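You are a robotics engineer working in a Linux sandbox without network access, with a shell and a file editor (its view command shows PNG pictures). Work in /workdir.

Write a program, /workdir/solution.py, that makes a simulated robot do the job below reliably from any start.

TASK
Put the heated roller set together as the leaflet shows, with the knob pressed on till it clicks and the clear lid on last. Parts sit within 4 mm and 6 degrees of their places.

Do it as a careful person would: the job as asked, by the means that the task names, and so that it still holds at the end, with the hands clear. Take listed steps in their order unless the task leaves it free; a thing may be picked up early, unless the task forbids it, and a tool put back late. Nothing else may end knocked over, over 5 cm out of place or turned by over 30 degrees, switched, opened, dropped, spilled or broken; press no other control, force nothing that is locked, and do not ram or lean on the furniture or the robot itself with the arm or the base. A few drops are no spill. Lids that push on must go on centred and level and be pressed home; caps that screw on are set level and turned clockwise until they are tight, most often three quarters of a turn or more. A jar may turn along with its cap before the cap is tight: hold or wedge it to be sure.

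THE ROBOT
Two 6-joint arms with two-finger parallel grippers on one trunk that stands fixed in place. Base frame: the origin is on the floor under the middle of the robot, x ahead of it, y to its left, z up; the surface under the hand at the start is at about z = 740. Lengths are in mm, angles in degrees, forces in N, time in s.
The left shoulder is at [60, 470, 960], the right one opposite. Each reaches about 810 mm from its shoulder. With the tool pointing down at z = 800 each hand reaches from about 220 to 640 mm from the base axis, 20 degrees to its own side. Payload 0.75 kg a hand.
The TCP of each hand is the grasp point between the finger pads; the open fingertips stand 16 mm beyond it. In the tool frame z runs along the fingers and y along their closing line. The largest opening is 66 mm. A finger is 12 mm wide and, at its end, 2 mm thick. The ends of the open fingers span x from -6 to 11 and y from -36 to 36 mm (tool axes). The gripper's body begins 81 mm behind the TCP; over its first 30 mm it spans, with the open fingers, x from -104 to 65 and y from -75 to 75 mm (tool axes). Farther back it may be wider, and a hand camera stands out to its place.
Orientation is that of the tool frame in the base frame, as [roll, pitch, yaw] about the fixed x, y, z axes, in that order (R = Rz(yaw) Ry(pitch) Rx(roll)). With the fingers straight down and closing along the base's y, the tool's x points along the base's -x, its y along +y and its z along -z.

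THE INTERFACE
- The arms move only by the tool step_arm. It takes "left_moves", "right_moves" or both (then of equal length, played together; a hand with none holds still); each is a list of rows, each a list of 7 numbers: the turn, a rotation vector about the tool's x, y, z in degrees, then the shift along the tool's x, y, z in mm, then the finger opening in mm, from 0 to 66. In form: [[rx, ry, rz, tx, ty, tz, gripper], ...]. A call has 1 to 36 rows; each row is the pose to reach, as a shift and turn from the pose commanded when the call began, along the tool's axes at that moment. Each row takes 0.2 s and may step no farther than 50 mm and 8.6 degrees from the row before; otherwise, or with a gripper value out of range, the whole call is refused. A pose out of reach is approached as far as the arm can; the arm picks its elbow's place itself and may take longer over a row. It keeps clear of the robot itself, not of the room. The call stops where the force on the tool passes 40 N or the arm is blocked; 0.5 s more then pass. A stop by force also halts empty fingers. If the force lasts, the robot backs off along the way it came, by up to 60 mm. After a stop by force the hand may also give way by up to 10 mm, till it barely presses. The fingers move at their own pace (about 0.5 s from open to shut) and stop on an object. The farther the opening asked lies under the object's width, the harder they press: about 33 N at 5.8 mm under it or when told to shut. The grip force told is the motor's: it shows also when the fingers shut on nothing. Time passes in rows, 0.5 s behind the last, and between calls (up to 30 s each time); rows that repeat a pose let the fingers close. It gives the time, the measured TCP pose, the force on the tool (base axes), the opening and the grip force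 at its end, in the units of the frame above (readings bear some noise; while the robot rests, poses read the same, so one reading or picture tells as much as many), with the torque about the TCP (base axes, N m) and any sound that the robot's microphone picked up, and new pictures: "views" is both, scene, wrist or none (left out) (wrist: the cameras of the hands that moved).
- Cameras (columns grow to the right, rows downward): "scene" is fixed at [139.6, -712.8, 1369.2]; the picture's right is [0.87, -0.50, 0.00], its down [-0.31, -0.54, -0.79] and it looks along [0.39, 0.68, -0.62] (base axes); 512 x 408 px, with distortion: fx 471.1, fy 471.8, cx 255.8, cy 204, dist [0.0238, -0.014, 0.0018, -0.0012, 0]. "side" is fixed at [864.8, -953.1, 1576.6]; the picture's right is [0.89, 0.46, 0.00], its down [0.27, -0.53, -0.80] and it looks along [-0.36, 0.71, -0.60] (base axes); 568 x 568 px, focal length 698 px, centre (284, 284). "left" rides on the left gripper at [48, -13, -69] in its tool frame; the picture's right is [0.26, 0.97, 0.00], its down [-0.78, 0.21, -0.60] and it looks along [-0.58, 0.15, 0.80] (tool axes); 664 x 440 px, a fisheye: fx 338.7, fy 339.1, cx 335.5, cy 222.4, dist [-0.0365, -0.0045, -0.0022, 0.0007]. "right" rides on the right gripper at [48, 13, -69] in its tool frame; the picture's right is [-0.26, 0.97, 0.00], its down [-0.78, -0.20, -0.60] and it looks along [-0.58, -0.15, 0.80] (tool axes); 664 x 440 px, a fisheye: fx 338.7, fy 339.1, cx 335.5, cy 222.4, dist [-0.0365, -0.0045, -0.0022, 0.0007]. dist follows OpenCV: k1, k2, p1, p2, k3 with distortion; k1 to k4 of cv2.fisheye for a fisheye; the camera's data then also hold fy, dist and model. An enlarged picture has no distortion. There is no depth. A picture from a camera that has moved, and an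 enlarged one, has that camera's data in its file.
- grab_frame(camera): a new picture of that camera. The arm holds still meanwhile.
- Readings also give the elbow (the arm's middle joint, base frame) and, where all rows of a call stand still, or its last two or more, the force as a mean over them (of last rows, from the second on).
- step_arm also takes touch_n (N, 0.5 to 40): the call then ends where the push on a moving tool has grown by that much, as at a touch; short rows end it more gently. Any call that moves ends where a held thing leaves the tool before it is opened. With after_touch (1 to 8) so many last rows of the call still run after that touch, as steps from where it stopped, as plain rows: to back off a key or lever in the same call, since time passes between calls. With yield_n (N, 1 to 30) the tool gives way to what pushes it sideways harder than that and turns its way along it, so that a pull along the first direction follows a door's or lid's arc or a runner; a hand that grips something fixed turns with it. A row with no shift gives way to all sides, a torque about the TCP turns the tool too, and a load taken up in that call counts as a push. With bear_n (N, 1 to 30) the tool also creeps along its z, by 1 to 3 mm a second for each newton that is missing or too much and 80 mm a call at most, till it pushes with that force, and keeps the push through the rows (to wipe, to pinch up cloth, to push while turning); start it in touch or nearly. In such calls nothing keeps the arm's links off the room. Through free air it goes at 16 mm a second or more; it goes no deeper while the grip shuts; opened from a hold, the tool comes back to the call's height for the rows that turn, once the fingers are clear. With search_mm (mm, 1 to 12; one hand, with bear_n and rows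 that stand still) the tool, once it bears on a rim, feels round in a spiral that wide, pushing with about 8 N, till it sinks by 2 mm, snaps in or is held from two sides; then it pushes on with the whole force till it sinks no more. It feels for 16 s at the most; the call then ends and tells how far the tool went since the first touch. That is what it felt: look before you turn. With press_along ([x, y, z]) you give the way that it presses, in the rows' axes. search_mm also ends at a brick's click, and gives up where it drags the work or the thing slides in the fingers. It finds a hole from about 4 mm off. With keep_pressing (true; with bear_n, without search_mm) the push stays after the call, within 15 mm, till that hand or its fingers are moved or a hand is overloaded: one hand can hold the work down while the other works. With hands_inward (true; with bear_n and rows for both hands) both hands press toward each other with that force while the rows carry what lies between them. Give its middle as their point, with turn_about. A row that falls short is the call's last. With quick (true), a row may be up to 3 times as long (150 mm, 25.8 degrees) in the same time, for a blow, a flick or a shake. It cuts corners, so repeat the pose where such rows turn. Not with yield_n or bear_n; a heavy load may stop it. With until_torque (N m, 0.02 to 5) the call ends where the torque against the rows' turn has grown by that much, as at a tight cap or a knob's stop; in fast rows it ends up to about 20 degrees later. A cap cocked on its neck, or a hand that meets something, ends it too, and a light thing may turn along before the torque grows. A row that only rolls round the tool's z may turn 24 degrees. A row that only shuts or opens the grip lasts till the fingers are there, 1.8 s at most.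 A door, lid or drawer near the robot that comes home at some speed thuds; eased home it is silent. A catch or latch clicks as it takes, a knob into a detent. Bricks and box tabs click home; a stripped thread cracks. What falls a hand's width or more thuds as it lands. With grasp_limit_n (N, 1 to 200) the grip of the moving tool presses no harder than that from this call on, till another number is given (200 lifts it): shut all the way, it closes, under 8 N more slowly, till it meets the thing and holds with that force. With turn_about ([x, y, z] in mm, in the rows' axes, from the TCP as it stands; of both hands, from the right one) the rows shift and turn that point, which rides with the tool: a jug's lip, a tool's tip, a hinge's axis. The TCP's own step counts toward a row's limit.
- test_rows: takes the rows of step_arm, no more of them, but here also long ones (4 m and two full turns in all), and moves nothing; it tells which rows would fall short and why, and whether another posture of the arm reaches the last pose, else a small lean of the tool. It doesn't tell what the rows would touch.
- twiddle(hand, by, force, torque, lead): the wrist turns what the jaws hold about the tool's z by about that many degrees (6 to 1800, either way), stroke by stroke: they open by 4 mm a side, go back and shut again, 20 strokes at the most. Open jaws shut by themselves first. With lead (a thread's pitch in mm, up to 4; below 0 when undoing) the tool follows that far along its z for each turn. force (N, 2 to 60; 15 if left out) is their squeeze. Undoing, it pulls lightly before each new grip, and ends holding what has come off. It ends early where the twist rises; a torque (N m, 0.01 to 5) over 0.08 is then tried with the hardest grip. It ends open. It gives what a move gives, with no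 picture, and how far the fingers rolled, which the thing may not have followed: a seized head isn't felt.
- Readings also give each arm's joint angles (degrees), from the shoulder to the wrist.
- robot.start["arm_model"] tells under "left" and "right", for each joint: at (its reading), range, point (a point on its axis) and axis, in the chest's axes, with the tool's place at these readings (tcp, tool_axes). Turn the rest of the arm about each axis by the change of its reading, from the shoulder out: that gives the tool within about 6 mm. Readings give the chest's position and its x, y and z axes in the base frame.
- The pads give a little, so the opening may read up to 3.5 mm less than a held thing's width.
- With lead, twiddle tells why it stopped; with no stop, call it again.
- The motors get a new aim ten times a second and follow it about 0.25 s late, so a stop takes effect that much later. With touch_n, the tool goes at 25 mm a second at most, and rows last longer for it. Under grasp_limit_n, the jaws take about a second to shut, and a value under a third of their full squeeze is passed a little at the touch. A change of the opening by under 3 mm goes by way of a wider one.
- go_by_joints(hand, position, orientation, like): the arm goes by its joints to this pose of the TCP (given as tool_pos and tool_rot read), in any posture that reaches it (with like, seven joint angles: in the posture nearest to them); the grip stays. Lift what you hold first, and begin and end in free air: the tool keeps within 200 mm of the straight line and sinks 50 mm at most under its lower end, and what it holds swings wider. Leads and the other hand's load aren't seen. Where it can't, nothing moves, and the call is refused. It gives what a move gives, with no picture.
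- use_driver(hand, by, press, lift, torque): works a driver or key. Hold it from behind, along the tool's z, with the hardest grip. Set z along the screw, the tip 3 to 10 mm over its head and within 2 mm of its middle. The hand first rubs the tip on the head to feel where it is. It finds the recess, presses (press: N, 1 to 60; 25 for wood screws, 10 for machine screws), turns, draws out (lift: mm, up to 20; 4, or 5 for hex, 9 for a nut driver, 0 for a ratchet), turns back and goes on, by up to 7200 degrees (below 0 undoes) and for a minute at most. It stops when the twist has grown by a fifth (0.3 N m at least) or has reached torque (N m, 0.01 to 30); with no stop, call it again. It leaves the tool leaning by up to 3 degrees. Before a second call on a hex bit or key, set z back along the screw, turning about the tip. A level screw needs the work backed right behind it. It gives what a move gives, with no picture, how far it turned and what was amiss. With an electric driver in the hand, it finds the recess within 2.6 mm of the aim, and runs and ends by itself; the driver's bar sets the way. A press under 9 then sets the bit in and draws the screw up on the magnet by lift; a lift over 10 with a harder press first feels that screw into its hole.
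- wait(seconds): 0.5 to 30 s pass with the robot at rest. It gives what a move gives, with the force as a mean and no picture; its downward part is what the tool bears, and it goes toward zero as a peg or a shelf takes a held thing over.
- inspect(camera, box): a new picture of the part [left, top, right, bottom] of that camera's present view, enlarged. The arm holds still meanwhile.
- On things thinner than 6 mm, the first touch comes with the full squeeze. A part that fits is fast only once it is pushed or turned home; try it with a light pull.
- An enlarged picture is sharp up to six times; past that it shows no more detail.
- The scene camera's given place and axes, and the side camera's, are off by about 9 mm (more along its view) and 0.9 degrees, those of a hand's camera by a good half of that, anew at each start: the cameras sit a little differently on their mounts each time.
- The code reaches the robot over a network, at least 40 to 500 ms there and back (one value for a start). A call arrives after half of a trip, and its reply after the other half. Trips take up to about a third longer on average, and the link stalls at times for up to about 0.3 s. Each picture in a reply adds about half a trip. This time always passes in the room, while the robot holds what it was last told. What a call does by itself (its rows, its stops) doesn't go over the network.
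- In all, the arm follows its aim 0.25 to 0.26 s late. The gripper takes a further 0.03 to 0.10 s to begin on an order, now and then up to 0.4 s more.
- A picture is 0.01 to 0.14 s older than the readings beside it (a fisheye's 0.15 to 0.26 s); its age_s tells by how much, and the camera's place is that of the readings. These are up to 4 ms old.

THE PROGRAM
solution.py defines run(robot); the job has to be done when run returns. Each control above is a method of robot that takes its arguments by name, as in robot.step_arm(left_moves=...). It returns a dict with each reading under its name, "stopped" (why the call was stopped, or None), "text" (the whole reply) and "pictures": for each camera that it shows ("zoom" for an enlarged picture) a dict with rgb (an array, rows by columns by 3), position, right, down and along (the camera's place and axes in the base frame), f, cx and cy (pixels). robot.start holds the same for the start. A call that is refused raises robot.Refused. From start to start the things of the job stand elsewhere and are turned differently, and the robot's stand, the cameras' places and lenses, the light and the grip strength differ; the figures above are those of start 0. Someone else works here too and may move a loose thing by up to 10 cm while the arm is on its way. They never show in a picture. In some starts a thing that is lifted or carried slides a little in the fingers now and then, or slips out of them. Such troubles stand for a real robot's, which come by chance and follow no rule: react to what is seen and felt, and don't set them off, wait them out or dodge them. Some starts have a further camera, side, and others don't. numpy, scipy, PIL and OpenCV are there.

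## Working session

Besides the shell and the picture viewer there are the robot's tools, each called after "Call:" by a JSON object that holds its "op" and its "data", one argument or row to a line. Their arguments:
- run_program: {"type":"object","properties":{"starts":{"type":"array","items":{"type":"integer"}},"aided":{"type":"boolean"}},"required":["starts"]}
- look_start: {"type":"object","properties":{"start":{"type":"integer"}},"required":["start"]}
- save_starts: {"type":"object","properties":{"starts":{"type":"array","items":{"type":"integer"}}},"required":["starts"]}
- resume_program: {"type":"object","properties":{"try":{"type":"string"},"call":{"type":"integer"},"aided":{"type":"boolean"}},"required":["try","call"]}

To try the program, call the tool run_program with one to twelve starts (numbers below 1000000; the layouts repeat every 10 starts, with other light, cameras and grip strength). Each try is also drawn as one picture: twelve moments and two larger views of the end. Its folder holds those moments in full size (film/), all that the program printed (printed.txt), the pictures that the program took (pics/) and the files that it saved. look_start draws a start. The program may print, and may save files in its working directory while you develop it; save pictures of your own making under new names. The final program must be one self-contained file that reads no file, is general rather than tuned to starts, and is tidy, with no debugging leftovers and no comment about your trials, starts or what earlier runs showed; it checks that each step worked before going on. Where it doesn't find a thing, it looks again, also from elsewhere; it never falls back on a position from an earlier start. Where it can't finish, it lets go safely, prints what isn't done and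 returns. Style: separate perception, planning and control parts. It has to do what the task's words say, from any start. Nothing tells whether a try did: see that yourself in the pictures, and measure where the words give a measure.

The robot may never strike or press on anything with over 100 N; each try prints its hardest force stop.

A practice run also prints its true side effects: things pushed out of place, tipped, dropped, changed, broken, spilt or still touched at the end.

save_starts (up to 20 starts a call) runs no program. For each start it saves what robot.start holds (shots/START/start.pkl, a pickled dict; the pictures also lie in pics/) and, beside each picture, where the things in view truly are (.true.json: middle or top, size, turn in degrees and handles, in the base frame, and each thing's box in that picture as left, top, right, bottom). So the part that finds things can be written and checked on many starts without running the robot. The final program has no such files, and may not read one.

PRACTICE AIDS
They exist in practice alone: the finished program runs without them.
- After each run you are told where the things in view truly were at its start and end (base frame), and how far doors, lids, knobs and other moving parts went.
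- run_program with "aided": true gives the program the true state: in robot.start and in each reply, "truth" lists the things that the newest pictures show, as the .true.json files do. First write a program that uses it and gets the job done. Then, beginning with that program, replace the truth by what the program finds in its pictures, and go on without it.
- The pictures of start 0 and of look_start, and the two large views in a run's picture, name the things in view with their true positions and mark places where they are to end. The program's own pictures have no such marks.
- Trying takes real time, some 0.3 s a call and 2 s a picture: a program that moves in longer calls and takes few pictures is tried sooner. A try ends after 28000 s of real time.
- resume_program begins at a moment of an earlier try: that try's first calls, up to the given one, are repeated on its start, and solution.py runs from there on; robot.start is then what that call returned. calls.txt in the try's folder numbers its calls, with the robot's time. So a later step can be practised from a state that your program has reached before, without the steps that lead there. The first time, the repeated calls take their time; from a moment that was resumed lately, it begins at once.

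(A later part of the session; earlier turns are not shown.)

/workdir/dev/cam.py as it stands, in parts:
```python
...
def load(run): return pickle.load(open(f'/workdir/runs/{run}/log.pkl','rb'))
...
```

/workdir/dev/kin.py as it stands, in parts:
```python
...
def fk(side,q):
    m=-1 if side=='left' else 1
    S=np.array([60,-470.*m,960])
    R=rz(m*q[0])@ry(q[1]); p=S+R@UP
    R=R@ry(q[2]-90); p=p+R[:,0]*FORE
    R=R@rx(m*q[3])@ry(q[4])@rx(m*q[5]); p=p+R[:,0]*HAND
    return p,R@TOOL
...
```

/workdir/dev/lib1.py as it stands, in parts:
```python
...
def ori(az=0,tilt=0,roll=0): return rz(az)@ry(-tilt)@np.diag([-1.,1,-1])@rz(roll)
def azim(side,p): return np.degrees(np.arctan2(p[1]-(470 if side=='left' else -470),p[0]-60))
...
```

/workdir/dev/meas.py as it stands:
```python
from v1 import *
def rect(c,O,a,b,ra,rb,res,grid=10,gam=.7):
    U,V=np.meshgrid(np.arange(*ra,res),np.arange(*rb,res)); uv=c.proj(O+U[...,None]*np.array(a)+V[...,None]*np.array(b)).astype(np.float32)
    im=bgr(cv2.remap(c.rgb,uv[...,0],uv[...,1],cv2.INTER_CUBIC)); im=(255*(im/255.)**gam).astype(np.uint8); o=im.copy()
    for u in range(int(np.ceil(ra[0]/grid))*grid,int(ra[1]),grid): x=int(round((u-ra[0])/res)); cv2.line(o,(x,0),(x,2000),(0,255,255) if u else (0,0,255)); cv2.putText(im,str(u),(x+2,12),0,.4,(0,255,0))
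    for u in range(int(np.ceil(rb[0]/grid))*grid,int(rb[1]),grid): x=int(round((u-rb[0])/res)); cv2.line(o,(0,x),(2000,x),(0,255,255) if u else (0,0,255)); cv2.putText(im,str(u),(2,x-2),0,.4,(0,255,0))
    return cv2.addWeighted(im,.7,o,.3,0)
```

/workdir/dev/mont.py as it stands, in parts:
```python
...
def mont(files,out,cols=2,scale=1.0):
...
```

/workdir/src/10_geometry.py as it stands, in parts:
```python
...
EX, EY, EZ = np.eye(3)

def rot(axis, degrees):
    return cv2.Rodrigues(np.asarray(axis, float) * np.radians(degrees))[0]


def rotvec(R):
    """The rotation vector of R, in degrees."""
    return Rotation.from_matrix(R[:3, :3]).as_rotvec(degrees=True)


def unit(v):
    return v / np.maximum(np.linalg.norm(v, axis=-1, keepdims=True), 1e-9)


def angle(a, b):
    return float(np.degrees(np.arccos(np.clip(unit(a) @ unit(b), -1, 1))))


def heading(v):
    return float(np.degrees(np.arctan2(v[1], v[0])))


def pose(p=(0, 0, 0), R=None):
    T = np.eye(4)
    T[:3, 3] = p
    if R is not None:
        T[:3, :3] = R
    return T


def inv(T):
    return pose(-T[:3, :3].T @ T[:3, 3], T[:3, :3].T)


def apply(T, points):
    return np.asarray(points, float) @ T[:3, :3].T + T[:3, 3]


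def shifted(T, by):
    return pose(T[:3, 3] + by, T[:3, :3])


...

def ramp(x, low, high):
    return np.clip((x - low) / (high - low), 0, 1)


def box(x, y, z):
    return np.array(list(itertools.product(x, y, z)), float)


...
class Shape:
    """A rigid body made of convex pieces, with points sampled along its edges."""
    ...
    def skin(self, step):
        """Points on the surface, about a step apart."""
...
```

View /workdir/dev/m.png

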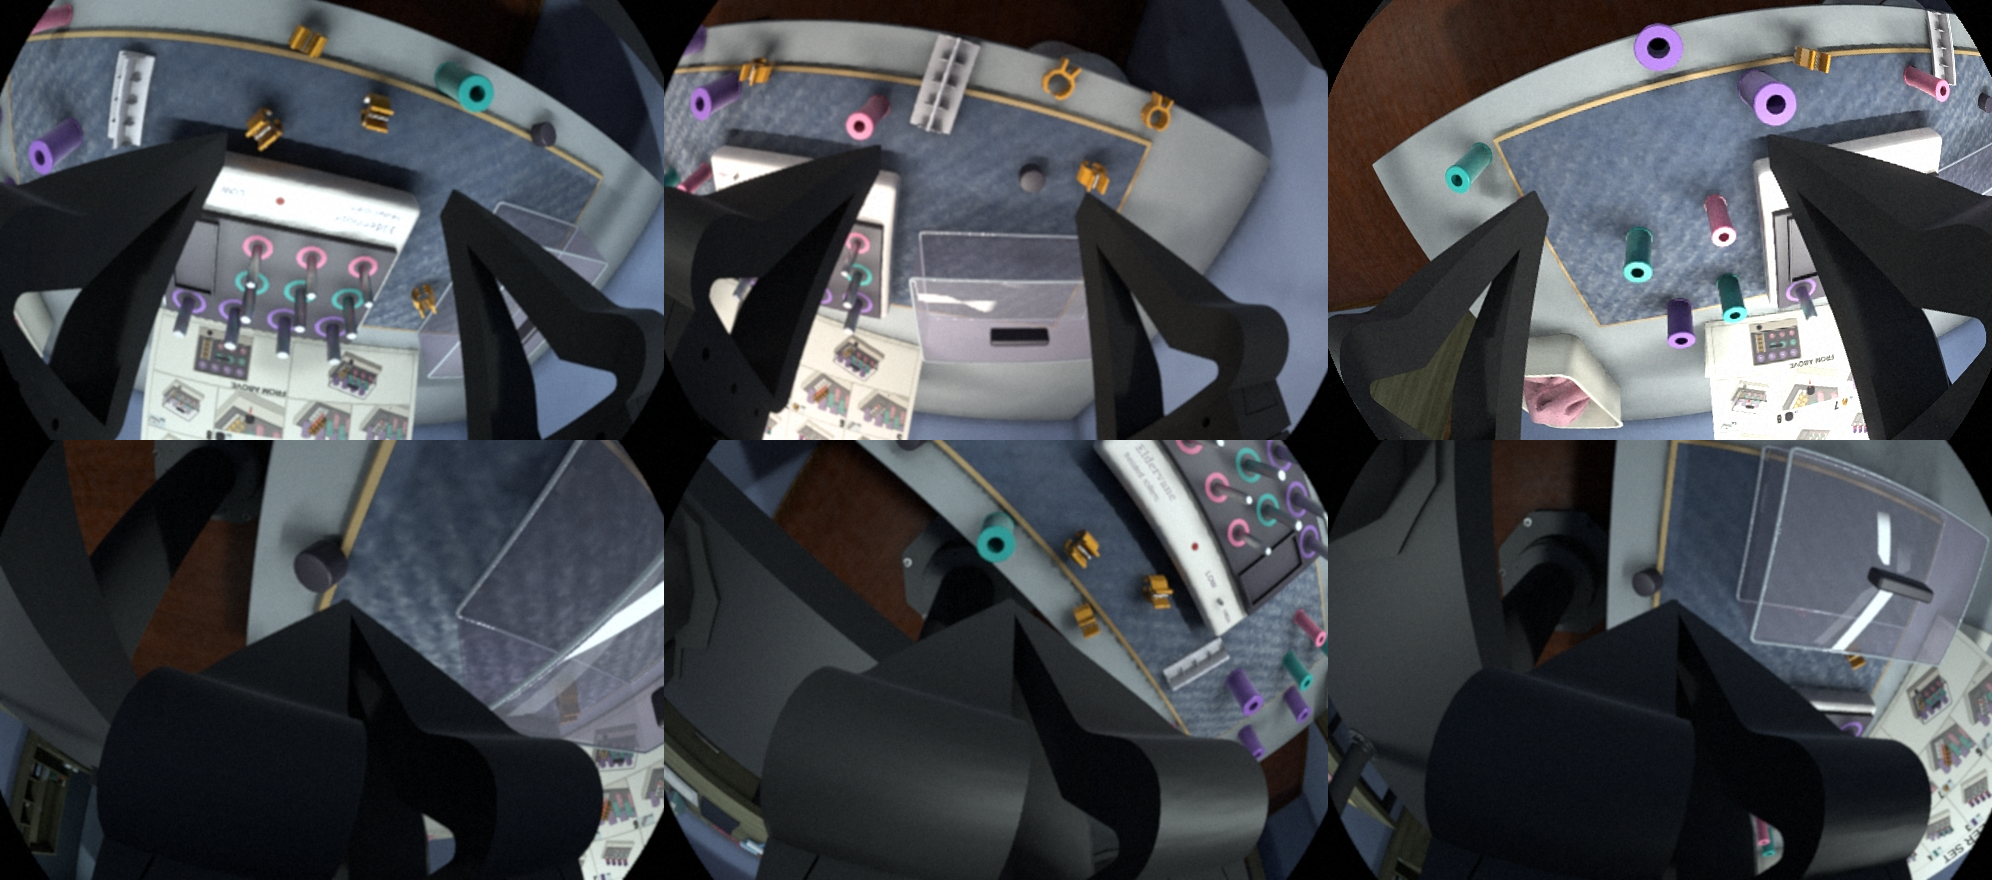

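View /workdir/dev/m2.png

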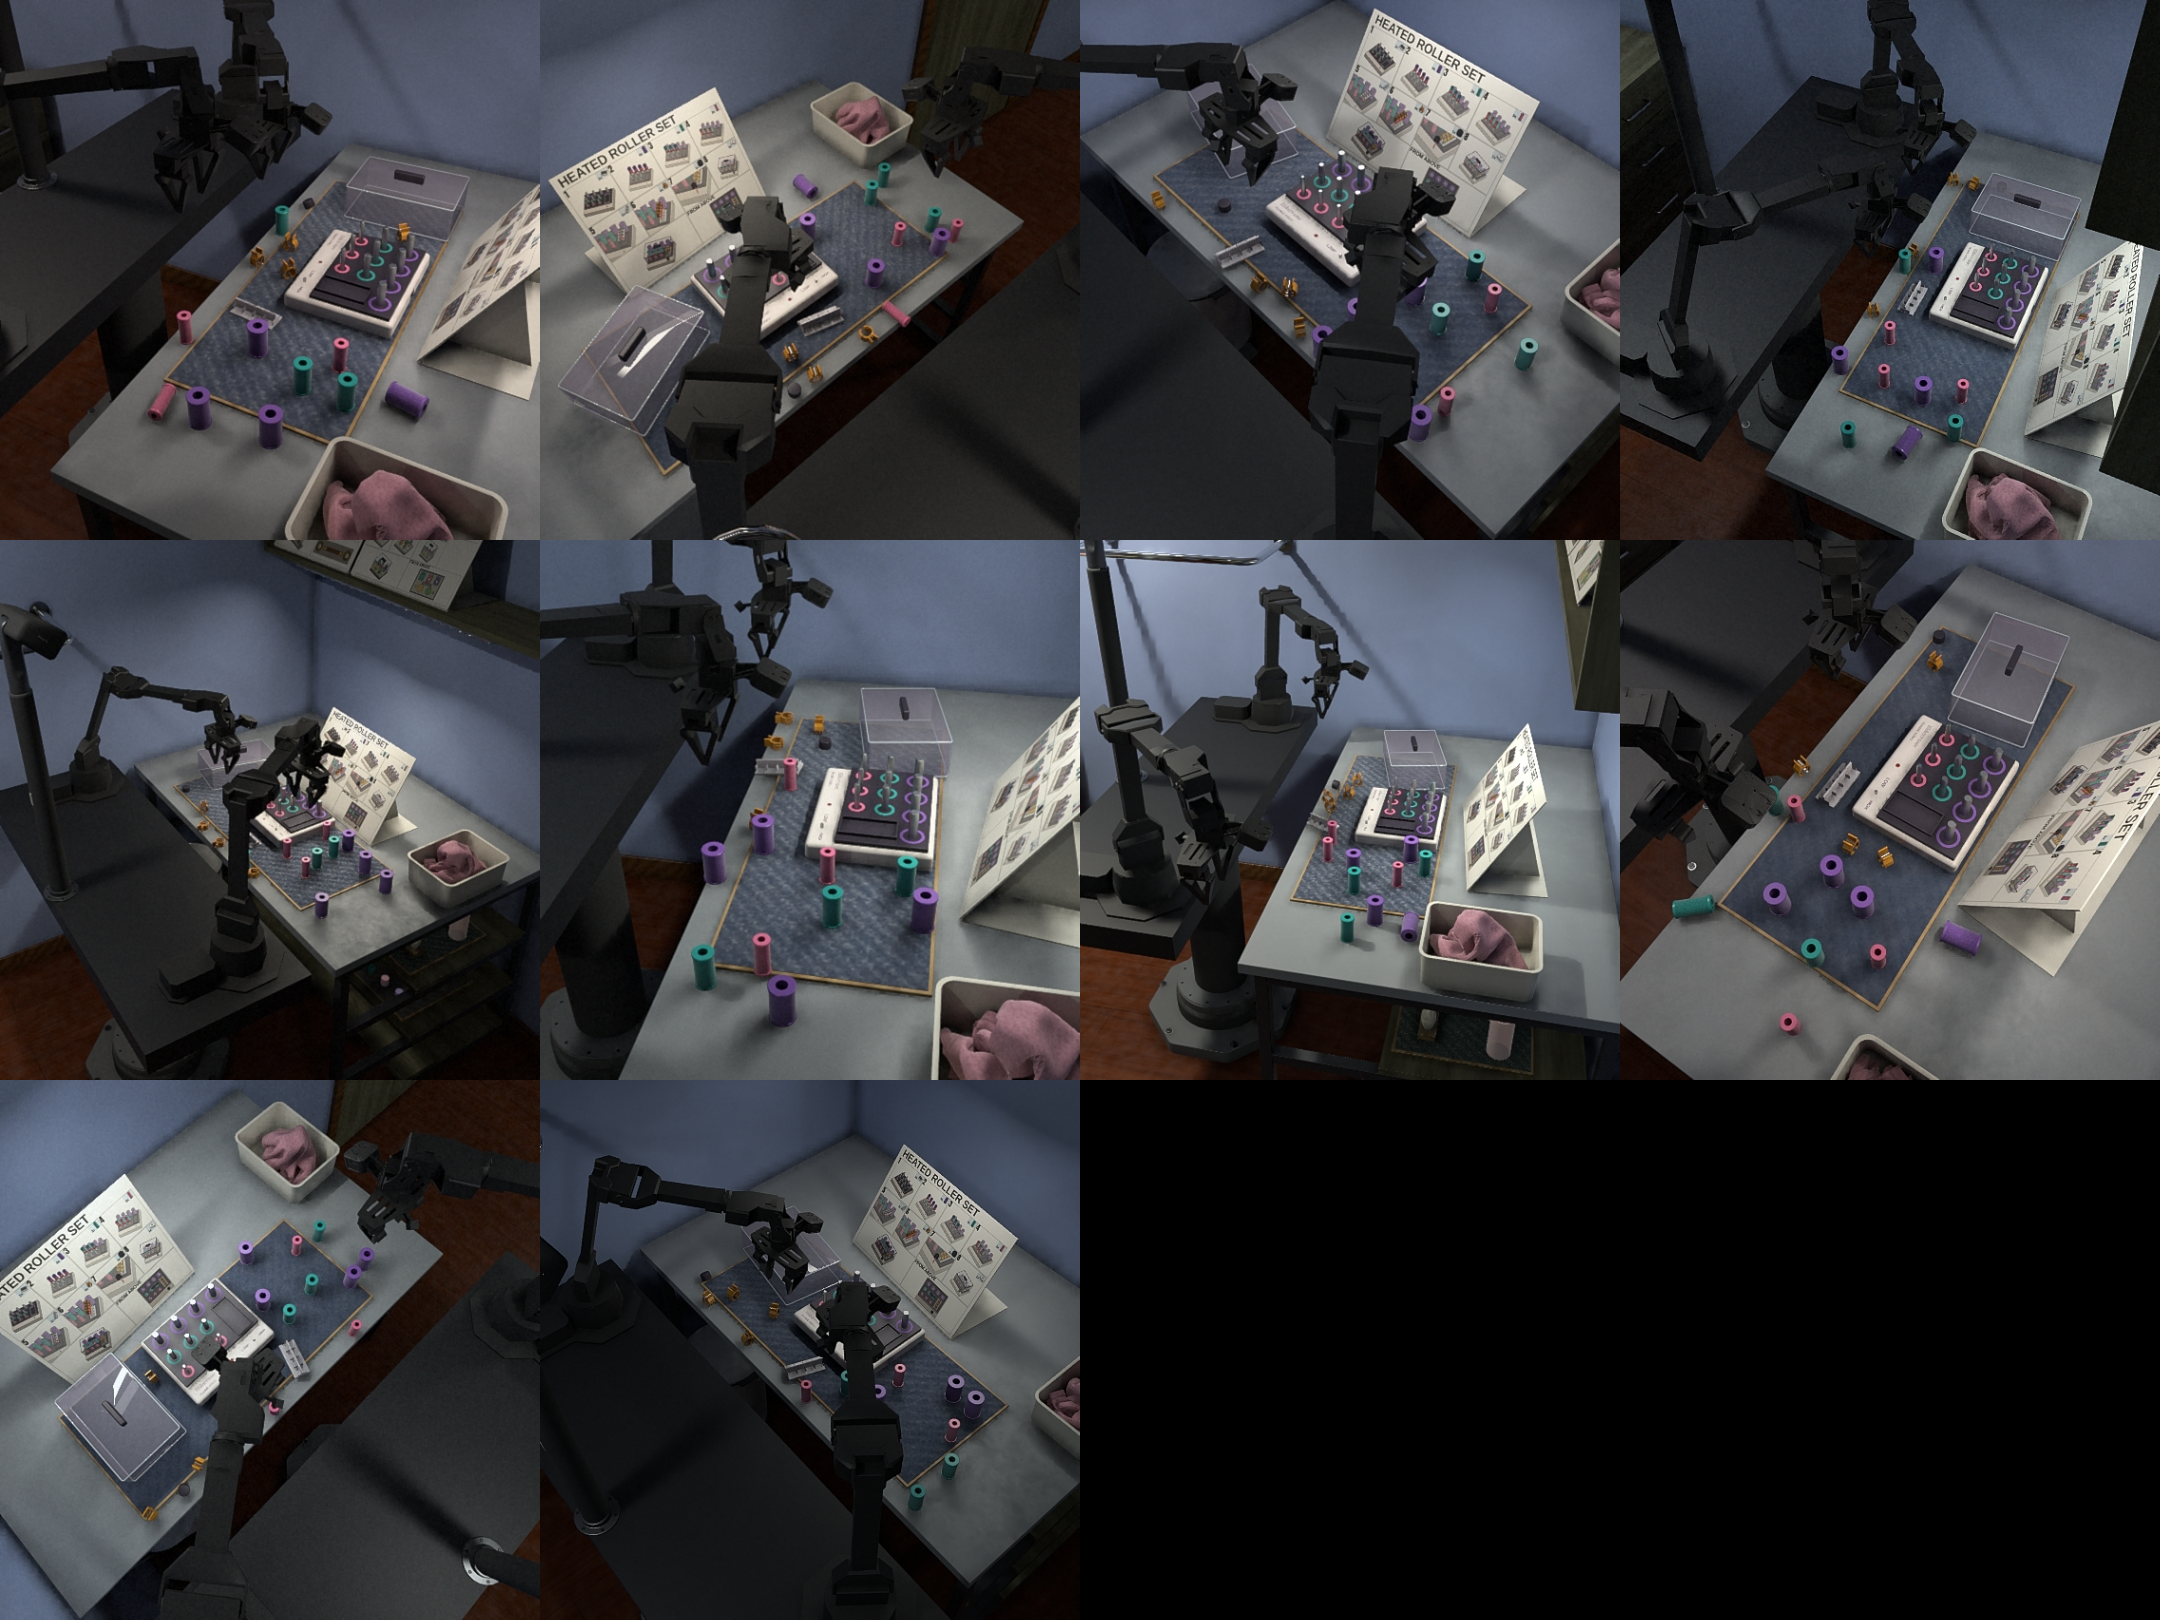

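```bash
cd /workdir/dev; cat > g3.py <<'E'
from g1 import *
np.set_printoptions(suppress=True,precision=3,linewidth=200)
for run in ('004_start0','006_start0'):
  for s in ('left','right'):
    D=[];M=[]
    for e in load(run):
        r=e['r']
        if 'clock' in r and e['side']==s:
            p,R=fk(s,q6(r,s)); D.append(np.r_[r[s+'_tool_pos']-p,Rot.from_matrix(rpy(r[s+'_tool_rot'])@R.T).as_rotvec(degrees=True)])
            P=r.get('pictures') or {}
            if s in P: c=Cam(P[s]); M.append(np.r_[R.T@(c.p-p)])
    print(run,s,len(D),np.mean(D,0),np.std(D,0),np.mean(M,0),np.std(M,0))
print({k:v for k,v in P.get(s,{}).items() if k!='rgb'})
print(len(F))
for k,pts in ((8,[(65,10),(85,110),(120,190)]),(9,[(85,20),(210,170)]),(10,[(150,10),(160,120),(185,215)])):
    print(k,F[k].onz(np.array(pts,float),833))
print(F[8].onz(np.array([(320,560-440.)]),760))
E
python3 g3.py; python3 - <<'E'
import pickle
s=pickle.load(open('/workdir/shots/0/start.pkl','rb'))
print({k:v for k,v in s['pictures']['left'].items() if k!='rgb'})
print([k for k in s])
E
```

```text
004_start0 left 26 [-0.038  0.104 -0.008  0.017  0.005  0.046] [0.259 0.283 0.227 0.058 0.052 0.052] [ 47.524 -12.186 -70.031] [0.8   0.403 0.314]
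004_start0 right 26 [ 0.09  -0.059  0.2    0.034 -0.017 -0.03 ] [0.268 0.23  0.36  0.062 0.063 0.054] [ 48.422  13.09  -69.009] [0.425 0.358 0.256]
006_start0 left 12 [ 0.039  0.083 -0.064 -0.012 -0.001  0.036] [0.211 0.299 0.401 0.07  0.063 0.049] [ 48.023 -11.918 -70.   ] [0.481 0.378 0.482]
006_start0 right 38 [ 0.037 -0.024  0.208  0.031 -0.03  -0.04 ] [0.237 0.218 0.358 0.053 0.057 0.059] [ 48.568  13.344 -69.092] [0.328 0.231 0.195]
{}
13
8 [[242.444 408.345 833.   ]
 [241.345 368.365 833.   ]
 [244.612 321.847 833.   ]]
9 [[243.233 404.699 833.   ]
 [212.894 223.192 833.   ]]
10 [[194.75  448.325 833.   ]
 [199.188 355.992 833.   ]
 [209.992 262.131 833.   ]]
[[325.322 319.841 760.   ]]
{'position': array([ 299.9,   55.1, 1044.1]), 'right': array([-0.2507,  0.9678,  0.0202]), 'down': array([0.7846, 0.1909, 0.5898]), 'along': array([ 0.567 ,  0.1637, -0.8072]), 'f': 338.7, 'cx': 335.5, 'cy': 222.4, 'fy': 339.1, 'dist': array([-0.0365, -0.0045, -0.0022,  0.0007]), 'model': 'fisheye', 'age_s': 0.219}
['stopped', 'text', 'clock', 'left_tool_pos', 'left_tool_rot', 'left_force', 'left_moment', 'left_gripper_width', 'left_finger_force', 'left_joint angles', 'left_elbow', 'right_tool_pos', 'right_tool_rot', 'right_force', 'right_moment', 'right_gripper_width', 'right_finger_force', 'right_joint angles', 'right_elbow', 'chest position', 'chest axes', 'pictures', 'arm_model']
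```

```bash
cd /workdir/dev; cat > g3.py <<'E'
from g1 import *
ims=[]
for z in (833,800):
    for k in (8,9,10): ims.append(rect(F[k],np.array([200,330,z]),[0,-1,0],[-1,0,0],(-150,150),(-150,100),.6,20,.45))
mont(ims,'m.png',3,1)
E
python3 g3.py
```

```text
(no output)
```

View /workdir/dev/m.png

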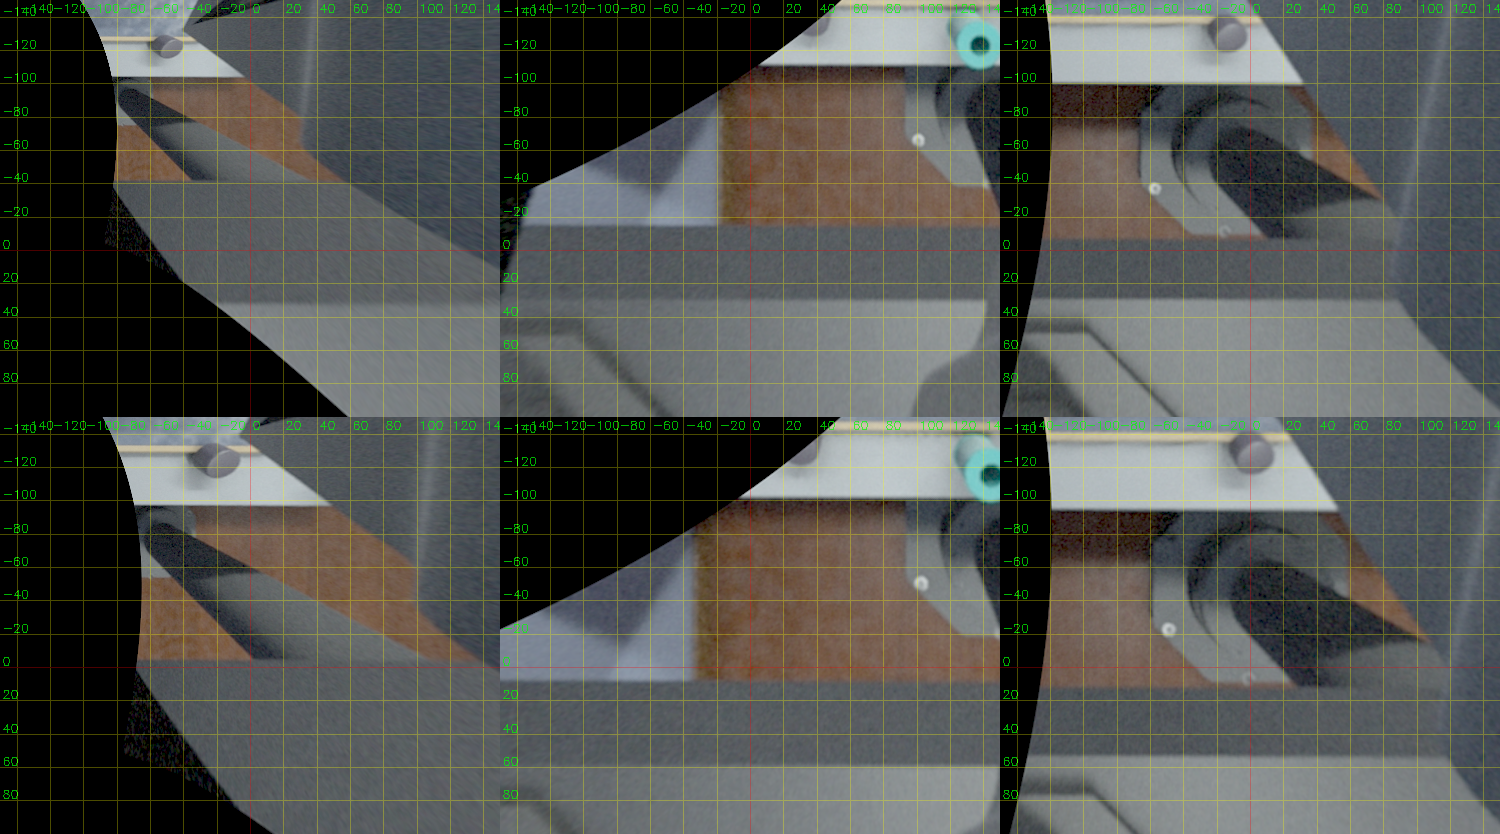

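```bash
cd /workdir; python3 - <<'E'
s=open('src/10_geometry.py').read()
a=s.index('def rot(axis'); b=s.index('def ramp(')
s=s[:a]+'''def rot(axis, degrees):
    """The rotation about an axis by an angle, or by each of several."""
    turn = np.asarray(degrees, float)[..., None] * np.asarray(axis, float)
    return Rotation.from_rotvec(turn.reshape(-1, 3), degrees=True).as_matrix().reshape(turn.shape[:-1] + (3, 3))


def rotvec(R):
    """The rotation vector of R, in degrees."""
    R = R[..., :3, :3]
    return Rotation.from_matrix(R.reshape(-1, 3, 3)).as_rotvec(degrees=True).reshape(R.shape[:-1])


def norm(v):
    return np.linalg.norm(v, axis=-1)


def unit(v):
    return v / np.maximum(norm(v), 1e-9)[..., None]


def angle(a, b):
    return np.degrees(np.arccos(np.clip((unit(a) * unit(b)).sum(-1), -1, 1)))


def heading(v):
    return np.degrees(np.arctan2(v[..., 1], v[..., 0]))


def pose(p=(0, 0, 0), R=np.eye(3)):
    T = np.zeros(np.broadcast_shapes(np.shape(p)[:-1], R.shape[:-2]) + (4, 4))
    T[..., :3, :3], T[..., :3, 3], T[..., 3, 3] = R, p, 1
    return T


def spin(axis, degrees):
    return pose(R=rot(axis, degrees))


def inv(T):
    R = T[..., :3, :3].swapaxes(-1, -2)
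    return pose(-(R @ T[..., :3, 3:])[..., 0], R)


def apply(T, points):
    return np.asarray(points, float) @ T[:3, :3].T + T[:3, 3]


def shifted(T, by):
    return pose(T[..., :3, 3] + by, T[..., :3, :3])


def nudged(T, x):
    """T shifted by x[:3] and turned about its own origin by x[3:] degrees, in the outer axes."""
    return pose(T[..., :3, 3] + x[..., :3], rot(x[..., 3:], 1.0) @ T[..., :3, :3])


def offset(A, B):
    """The shift and turn that take pose A to pose B, in the outer axes."""
    turn = rotvec(B[..., :3, :3] @ A[..., :3, :3].swapaxes(-1, -2))
    return np.concatenate([B[..., :3, 3] - A[..., :3, 3], turn], -1)


def turn_between(a, b):
    return rot(unit(np.cross(a, b)), angle(a, b))


'''+s[b:]
open('src/10_geometry.py','w').write(s)
E
cat > src/20_robot.py <<'E'
# ======================================================================================
# What is known of the robot
# ======================================================================================

SIDE_SIGN = {"left": 1, "right": -1}
UPPER_ARM, FOREARM, HAND = np.array([59.55, 0.0, 300.0]), 300.0, 199.9
WRIST_TO_TOOL = rot(EY, 90)
JOINT_LOW = np.array([-100, -90, 19, -120, 14, -170])
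JOINT_HIGH = np.array([100, 67.5, 165, 120, 121, 170])
FULL_OPENING = 66.0


def shoulder(side):
    return np.array([60.0, 470.0 * SIDE_SIGN[side], 960.0])


def forward(side, q):
    """The tool's pose at these joint angles."""
    m = -SIDE_SIGN[side]
    R = rot(EZ, m * q[..., 0]) @ rot(EY, q[..., 1])
    p = shoulder(side) + R @ UPPER_ARM
    R = R @ rot(EY, q[..., 2] - 90)
    p = p + FOREARM * R[..., 0]
    R = R @ rot(EX, m * q[..., 3]) @ rot(EY, q[..., 4]) @ rot(EX, m * q[..., 5])
    return pose(p + HAND * R[..., 0], R @ WRIST_TO_TOOL)


def inverse(side, T):
    """The joint angles for a tool pose, elbow up; out of reach, the elbow comes out straight."""
    m = -SIDE_SIGN[side]
    wrist = T[..., :3, 3] - HAND * T[..., :3, 2] - shoulder(side)
    upper, crank = norm(UPPER_ARM), angle(UPPER_ARM, EZ)
    bend = np.arccos(np.clip((norm(wrist) ** 2 - upper ** 2 - FOREARM ** 2) / (2 * upper * FOREARM), -1, 1))
    lift = angle(wrist, EZ) - crank - np.degrees(np.arctan2(FOREARM * np.sin(bend), upper + FOREARM * np.cos(bend)))
    waist, elbow = heading(wrist), np.degrees(bend) + crank
    W = rot(EY, 90 - lift - elbow) @ rot(EZ, -waist) @ T[..., :3, :3] @ WRIST_TO_TOOL.T
    twist = np.degrees(np.arctan2(W[..., 1, 0], -W[..., 2, 0]))
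    roll = np.degrees(np.arctan2(W[..., 0, 1], W[..., 0, 2]))
    return np.stack([m * waist, lift, elbow, m * twist, angle(W[..., 0], EX), m * roll], -1)


def jacobian(side, q, tool=np.eye(4)):
    """Shift and turn of a frame on the tool for one degree of each joint; 6 x 6."""
    return offset(forward(side, q) @ tool, forward(side, q + 0.01 * np.eye(6)) @ tool).T / 0.01


def joint_room(q):
    """How far the joints are from the ends of their useful ranges; negative beyond them."""
    return np.minimum(q - JOINT_LOW, JOINT_HIGH - q).min(-1)


class ArmModel:
    """An arm's kinematics with its errors: joint offsets, camera mount and a shift of the whole."""

    SPREAD = np.array([1, 1, 1, 2, 2, 4, 3.5, 3.5, 3.5, 0.5, 0.5, 0.5, 0.3, 0.3, 0.3])

    def __init__(self, side, errors=np.zeros(15)):
        self.side, self.errors = side, errors
        s = SIDE_SIGN[side]
        along, right = unit(np.array([-0.577, 0.1518 * s, 0.8025])), unit(np.array([0.2544 * s, 0.9671, 0]))
        self.nominal_mount = pose((48.2, -12.8 * s, -69.3), np.stack([right, np.cross(along, right), along], 1))

    @property
    def mount(self):
        return nudged(self.nominal_mount, self.errors[6:12])

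    def tool(self, q):
        """Where the tool truly is when the motors read q."""
        return shifted(forward(self.side, q + self.errors[:6]), self.errors[12:])

    def camera(self, q):
        return self.tool(q) @ self.mount

    def joints(self, T):
        """What the motors read when the tool truly is at T."""
        return inverse(self.side, shifted(T, -self.errors[12:])) - self.errors[:6]


def section(z, x, y):
    return box(x, y, [z])


FINGER_SECTIONS = [section(16.5, (-2.5, 8.5), (0, 2)), section(0, (-7, 10.5), (0, 7)),
                   section(-40, (-24, 17), (3, 25)), section(-50, (-28, 28), (4, 27)),
                   section(-74, (-22, 22), (5, 27))]
FINGER = Shape([np.r_[a, b] for a, b in zip(FINGER_SECTIONS, FINGER_SECTIONS[1:])])
PALM = Shape([box((-21, 21), (-76, 76), (-100, -73)), box((-40, 35), (-45, 45), (-140, -85)),
              box((-43, 43), (-43, 43), (-230, -130)), box((-116, -58), (-26, 26), (-140, -94)),
              box((-60, -38), (-20, 20), (-150, -110))], step=8)
CAMERA_HOUSING = {side: Shape([box((39, 67), (-13 * s - 13, -13 * s + 13), (-92, -66)),
                               box((20, 55), (-13 * s - 8, -13 * s + 8), (-105, -80))], step=4)
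                  for side, s in SIDE_SIGN.items()}
PLATFORM = Shape([box((-300, 172), (-750, 750), (770, 835))], step=500)


def finger_poses(opening):
    """Each finger's frame in the tool's; the second is a mirror image of the first."""
    return [pose((0, s * opening / 2, 0), np.diag([1.0, s, 1.0])) for s in (1, -1)]


def hand_points(side, opening):
    """Points on the skin of the hand, in the tool frame."""
    near = FINGER.skin(3.0)
    finger = np.r_[near[near[:, 2] > -25], FINGER.skin(7.0)]
    fingers = [apply(T, finger) for T in finger_poses(opening)]
    return np.concatenate(fingers + [PALM.skin(14.0), CAMERA_HOUSING[side].skin(6.0)])


E
cat > src/70_control.py <<'E'
# ======================================================================================
# Control
# ======================================================================================

class Stopped(Exception):
    """A move ended early, on force or because the load left the hand."""


class Arm:
    """Moves one arm to true poses, making up for its joints' friction, and takes its pictures."""

    ROW_SHIFT, ROW_TURN, ROWS_A_CALL = 45.0, 8.0, 36
    LAG = np.array([[0.35, 0.7, 0.6, 0.15, 0.25, 0.3], [-0.35, -0.7, -0.6, -0.15, -0.25, -0.3]])

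    def __init__(self, robot, side):
        self.robot, self.side, self.model = robot, side, ArmModel(side)
        self.lag = self.LAG.copy()
        self.opening = FULL_OPENING
        self._read(robot.start)
        self.aim, self.aim_known = self.joints, False

    def _read(self, reply):
        """Takes in a reply; the finely read tool position sharpens the rounded joint angles."""
        self.reply = reply
        q = np.delete(np.array(reply[self.side + "_joint angles"], float), 2)
        J = jacobian(self.side, q)[:3]
        miss = reply[self.side + "_tool_pos"] - forward(self.side, q)[:3, 3]
        self.joints = q + J.T @ np.linalg.solve(J @ J.T + 4.0 * np.eye(3), miss)
        self.width = float(reply[self.side + "_gripper_width"])
        self.force = np.array(reply[self.side + "_force"], float)

    @property
    def tool(self):
        return self.model.tool(self.joints)

    def regain(self, q):
        """Goes to q by an absolute command, which makes the commanded pose known again."""
        T = forward(self.side, q)
        angles = Rotation.from_matrix(T[:3, :3]).as_euler("xyz", degrees=True)
        self._read(self.robot.go_by_joints(hand=self.side, position=T[:3, 3].tolist(), orientation=angles.tolist(),
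                                           like=np.insert(q, 2, 0).tolist()))
        self.aim, self.aim_known = q, True

    def _send(self, aims, openings, **options):
        """Plays motor aims as rows, split where a step or a call would be too long."""
        rows, last = [], self.aim
        for aim, opening in zip(aims, openings):
            step = offset(forward(self.side, last), forward(self.side, aim))
            parts = int(max(norm(step[:3]) / self.ROW_SHIFT, norm(step[3:]) / self.ROW_TURN)) + 1
            rows += [(q, opening) for q in np.linspace(last, aim, parts + 1)[1:]]
            last = aim
        for k in range(0, len(rows), self.ROWS_A_CALL):
            chunk, origin = rows[k:k + self.ROWS_A_CALL], inv(forward(self.side, self.aim))
            steps = origin @ forward(self.side, np.array([q for q, _ in chunk]))
            moves = np.c_[rotvec(steps), steps[:, :3, 3], [opening for _, opening in chunk]]
            self._read(self.robot.step_arm(**{self.side + "_moves": moves.tolist()}, **options))
            self.aim, self.opening = chunk[-1]
            if self.reply["stopped"]:
                self.aim, self.aim_known = self.joints, False
                raise Stopped(self.reply["stopped"])

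    def follow(self, path, opening=None, learn=True, **options):
        """Runs through joint positions, one a row, leading each moving joint by its lag."""
        start, last, trail = self.joints, self.joints, self.joints - self.aim
        aims, run = [], np.zeros(6)
        for q in path:
            step = q - last
            moving = np.abs(step) > 0.03
            run = np.where(moving & (step * run <= 0), 0, run) + np.where(moving, step, 0)
            trail = np.where(moving, np.where(step > 0, self.lag[1], self.lag[0]), trail)
            aims.append(q - trail)
            last = np.where(moving, q, last)
        self._send(aims, [self.opening if opening is None else opening] * len(aims), **options)
        if learn and self.aim_known:
            for j in np.flatnonzero((np.abs(run) > 0.03) & (np.abs(self.joints - start) > 0.05)):
                self.lag[int(run[j] > 0), j] += 0.7 * (self.joints[j] - self.aim[j] - self.lag[int(run[j] > 0), j])

    @staticmethod
    def _eased(rows):
        return 0.5 - 0.5 * np.cos(np.linspace(0, np.pi, max(2, int(np.ceil(rows))) + 1)[1:])

    def swing(self, q, opening=None, pace=1.0):
        """Goes to q with all joints turning evenly."""
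        poses = forward(self.side, np.linspace(self.joints, q, 9))
        steps = offset(poses[:-1], poses[1:])
        rows = 8 * 1.57 * max(norm(steps[:, :3]).max() / self.ROW_SHIFT, norm(steps[:, 3:]).max() / self.ROW_TURN)
        self.follow(self.joints + self._eased(rows / pace)[:, None] * (q - self.joints), opening)

    def glide(self, T, step=15.0, opening=None, **options):
        """Goes to T in a straight line, about a step a row."""
        way = offset(self.tool, T)
        share = self._eased(max(norm(way[:3]) / step, norm(way[3:]) / 4))
        self.follow(self.model.joints(nudged(self.tool, share[:, None] * way)), opening, **options)


E
cat > build.py <<'E'
import glob,sys
parts=sorted(glob.glob('/workdir/src/[0-9]*.py'))
s=''.join(open(p).read() for p in parts).rstrip()+'\n'
open('/workdir/dev/sol.py','w').write(s)
if len(sys.argv)>1:
    if sys.argv[1]=='final': open('/workdir/solution.py','w').write(s)
    else: open('/workdir/solution.py','w').write(s+'\n\n'+open(sys.argv[1]).read())
E
cat > dev/x1.py <<'E'
def run(robot):
    np.set_printoptions(suppress=True,precision=2,linewidth=200)
    import sys; sys.path.insert(0,'/workdir/dev'); from lib1 import ori,azim
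    L,R=Arm(robot,'left'),Arm(robot,'right')
    R.regain(inverse('right',pose((300,-420,1050),ori(0,0))))
    L.regain(inverse('left',pose((400,200,1000),ori(0,0))))
    for A in (L,R): print(A.joints-A.aim)
    rng=np.random.default_rng(1)
    for k in range(12):
        while True:
            p=np.array([rng.uniform(480,650),rng.uniform(-30,180),940.]); T=pose(p,ori(azim('left',p)+rng.uniform(-20,20),rng.uniform(25,50)))
            q=inverse('left',T)
            if joint_room(q)>0 and joint_room(inverse('left',shifted(T,(0,0,25))))>0 and joint_room(inverse('left',shifted(T,(0,0,-45))))>0 and (k%2 or q[2]<30): break
        def rep(tag,T): print(tag,offset(T,L.tool),'dq',L.joints-inverse('left',T),'trail',L.joints-L.aim,L.force,[k for k in L.reply if 'reach' in k])
        print(k,p,q,L.reply['clock'])
        U=shifted(T,(0,0,25)); L.swing(inverse('left',U)); rep('swing',U)
        L.glide(T,8); rep('glide',T)
        for i in range(3):
            L.follow([q,q]); rep('  fix',T)
        for dz in (-15,-45):
            U=shifted(T,(0,0,dz)); L.glide(U,6); rep(' down',U)
        L.glide(shifted(T,(0,0,20)))
        print(L.lag)
E
python3 build.py dev/x1.py; cd dev; time python3 -c "
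from sol import *
import kin
q=np.array([30,20,60,10,50,-40.])
for s in ('left','right'):
    T=forward(s,q); print(abs(T[:3,3]-kin.fk(s,q)[0]).max(),abs(T[:3,:3]-kin.fk(s,q)[1]).max(),inverse(s,T), ArmModel(s).mount.round(4))
print(hand_points('left',30).shape)
"
```

```text
1.1368683772161603e-13 3.0531133177191805e-16 [ 30.  20.  60.  10.  50. -40.] [[  0.2544  -0.7761  -0.577   48.2   ]
 [  0.9671   0.2042   0.1518 -12.8   ]
 [  0.      -0.5966   0.8025 -69.3   ]
 [  0.       0.       0.       1.    ]]
1.1368683772161603e-13 3.0531133177191805e-16 [ 30.  20.  60.  10.  50. -40.] [[ -0.2544  -0.7761  -0.577   48.2   ]
 [  0.9671  -0.2042  -0.1518  12.8   ]
 [  0.      -0.5966   0.8025 -69.3   ]
 [  0.       0.       0.       1.    ]]
(1686, 3)
real	0m0.432s
user	0m0.620s
sys	0m0.066s
```

Call:
{"op": "run_program", "data": {
  "starts": [3]
}}

```text
start 3: the program ran to its end; ended at 151 s after 98 calls; force stops 0; side effects: none; picture: runs/008_start3/film.png
truly, at the start (base frame, mm): large hair roller middle [393.0, 101.0, 779.0], turned 172.0 degrees; large hair roller middle [533.0, -378.0, 758.0], turned -9.0 degrees; large hair roller middle [517.0, -262.0, 779.0], turned -57.0 degrees; large hair roller middle [316.0, -263.0, 771.0], turned 28.0 degrees; medium hair roller middle [613.0, -317.0, 779.0], turned 94.0 degrees; medium hair roller middle [322.0, 71.0, 771.0], turned 79.0 degrees; medium hair roller middle [418.0, -420.0, 771.0], turned 77.0 degrees; small hair roller middle [425.0, -264.0, 779.0], turned 26.0 degrees; small hair roller middle [386.0, -152.0, 779.0], turned 72.0 degrees; small hair roller middle [594.0, -227.0, 779.0], turned 74.0 degrees; clip rack middle [383.0, -17.0, 761.0], turned 0.0 degrees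; claw clip middle [312.0, 425.0, 759.0], turned -149.0 degrees; claw clip middle [374.0, 422.0, 767.0], turned 81.0 degrees; claw clip middle [314.0, -92.0, 759.0], turned -146.0 degrees; claw clip middle [321.0, 123.0, 759.0], turned -100.0 degrees; clear heater lid middle [545.0, 338.0, 800.0], turned 0.0 degrees
truly, at the end (base frame, mm): large hair roller middle [393.0, 101.0, 779.0], turned 172.0 degrees; large hair roller middle [533.0, -378.0, 758.0], turned -9.0 degrees; large hair roller middle [517.0, -262.0, 779.0], turned -57.0 degrees; large hair roller middle [316.0, -263.0, 771.0], turned 28.0 degrees; medium hair roller middle [613.0, -317.0, 779.0], turned 94.0 degrees; medium hair roller middle [322.0, 71.0, 771.0], turned 79.0 degrees; medium hair roller middle [418.0, -420.0, 771.0], turned 77.0 degrees; small hair roller middle [425.0, -264.0, 779.0], turned 26.0 degrees; small hair roller middle [386.0, -152.0, 779.0], turned 72.0 degrees; small hair roller middle [594.0, -227.0, 779.0], turned 74.0 degrees; clip rack middle [383.0, -17.0, 761.0], turned 0.0 degrees; claw clip middle [312.0, 425.0, 759.0], turned -149.0 degrees; claw clip middle [374.0, 422.0, 767.0], turned 81.0 degrees; claw clip middle [314.0, -92.0, 759.0], turned -146.0 degrees; claw clip middle [321.0, 123.0, 759.0], turned -100.0 degrees; clear heater lid middle [545.0, 338.0, 800.0], turned 0.0 degrees
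.64  0.22] [ 0.4 -0.9  1.9] []
[[ 0.14  2.1   2.04  0.12  0.61  0.21]
 [-0.38  0.54  0.12 -0.16 -0.22 -0.25]]
10 [607.04  13.06 940.  ] [ 44.    57.33  29.96 -18.68  53.27  27.92] 126.0
swing [-1.57 -2.61  4.99 -0.48 -0.28 -0.16] dq [ 0.22 -0.16 -0.44  0.1   0.08  0.07] trail [-0.16  0.38  1.61  0.23 -0.14 -0.18] [ 1.  -1.2  0.4] []
glide [-1.51 -1.58 -4.42 -0.01  0.16 -0.3 ] dq [ 0.12 -0.08  0.93  0.08 -0.76  0.08] trail [ 0.25  2.02  1.05  0.28 -0.15 -0.12] [ 5.9 -6.6  0.7] []
  fix [-0.06  0.05  0.49  0.23 -0.3  -0.06] dq [ 0.08 -0.16  0.31 -0.43 -0.19  0.08] trail [ 0.3   0.26  2.05 -0.18 -0.35  0.3 ] [-5.7  4.8 -0.6] []
  fix [-0.11 -0.78  1.49 -0.01  0.02 -0.19] dq [ 0.01  0.24 -0.76  0.28  0.45 -0.42] trail [ 0.23  0.55  1.19  0.12  0.15 -0.2 ] [-0.9  1.  -0.3] []
  fix [ 0.29 -0.18 -1.5   0.07  0.03  0.  ] dq [ 0.    0.26 -0.25 -0.02  0.05 -0.02] trail [ 0.23  2.31  0.52 -0.07  0.13 -0.16] [ 6.6 -5.9 -0.5] []
 down [-0.21  0.01 -1.21  0.    0.1  -0.01] dq [-0.01  0.02  0.15  0.05 -0.09  0.03] trail [ 0.23  2.06  0.75 -0.01  0.02 -0.13] [ 6.  -6.   0.1] []
 down [-1.12  0.42 -0.91  0.16  0.28 -0.13] dq [-0.   -0.17  0.35  0.24  0.07 -0.24] trail [ 0.23  0.31  1.05  0.21  0.12 -0.38] [-0.5  0.6  1.4] []
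[[ 0.23  2.06  1.25  0.14  0.1   0.12]
 [-0.22  0.52  0.95 -0.11  0.07 -0.3 ]]
11 [615.89  91.22 940.  ] [36.5  54.27 30.57 -8.2  66.71 16.74] 138.3
swing [ 2.9  -0.18  3.59 -0.49 -0.76  0.48] dq [-0.06  0.56 -1.5  -0.27  0.1   0.41] trail [ 0.17  2.62 -0.25 -0.37  0.17  0.53] [ 4.5 -3.9 -1.5] []
glide [ 1.4  -0.22  5.3  -0.48 -0.62  0.22] dq [-0.03 -0.36 -0.07 -0.11 -0.32  0.26] trail [-0.26  2.09  0.87  0.03 -0.22 -0.04] [ 7.5 -4.2  0.9] []
  fix [-1.14 -0.64  0.88 -0.08  0.14 -0.34] dq [ 0.02 -0.22  0.23  0.31  0.02 -0.34] trail [-0.2   0.3   1.12  0.01  0.16  0.07] [-1.3  1.2  1.2] []
  fix [-2.27  1.27 -7.4   0.66  0.88 -0.2 ] dq [ 0.    0.12  0.84  0.1   0.11 -0.24] trail [-0.2   0.49  1.04  0.17  0.27 -0.36] [-6.5  4.9 -0.8] []
  fix [-0.9  -0.    1.38  0.12  0.34 -0.1 ] dq [ 0.01  0.27 -0.92  0.2   0.97 -0.24] trail [-0.2   2.47 -0.13  0.34  0.85 -0.52] [-1.1  0.9 -2.8] []
 down [ 2.62 -1.72  6.49 -0.42 -0.82 -0.11] dq [ 0.01  0.28 -1.47 -0.07  0.27 -0.17] trail [-0.19  2.67 -0.41  0.21  0.82 -0.45] [ 6.9 -5.3  1. ] []
 down [-1.23  0.16 -4.52 -0.06 -0.08 -0.25] dq [ 0.02 -0.43  1.73 -0.   -1.42 -0.02] trail [-0.17  0.02  1.76  0.23 -0.67 -0.42] [-0.8  0.6  0.8] []
[[ 0.19  2.58  3.64  0.23 -0.25  0.39]
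 [-0.21 -0.94  1.24  0.07 -1.41 -0.42]]
```

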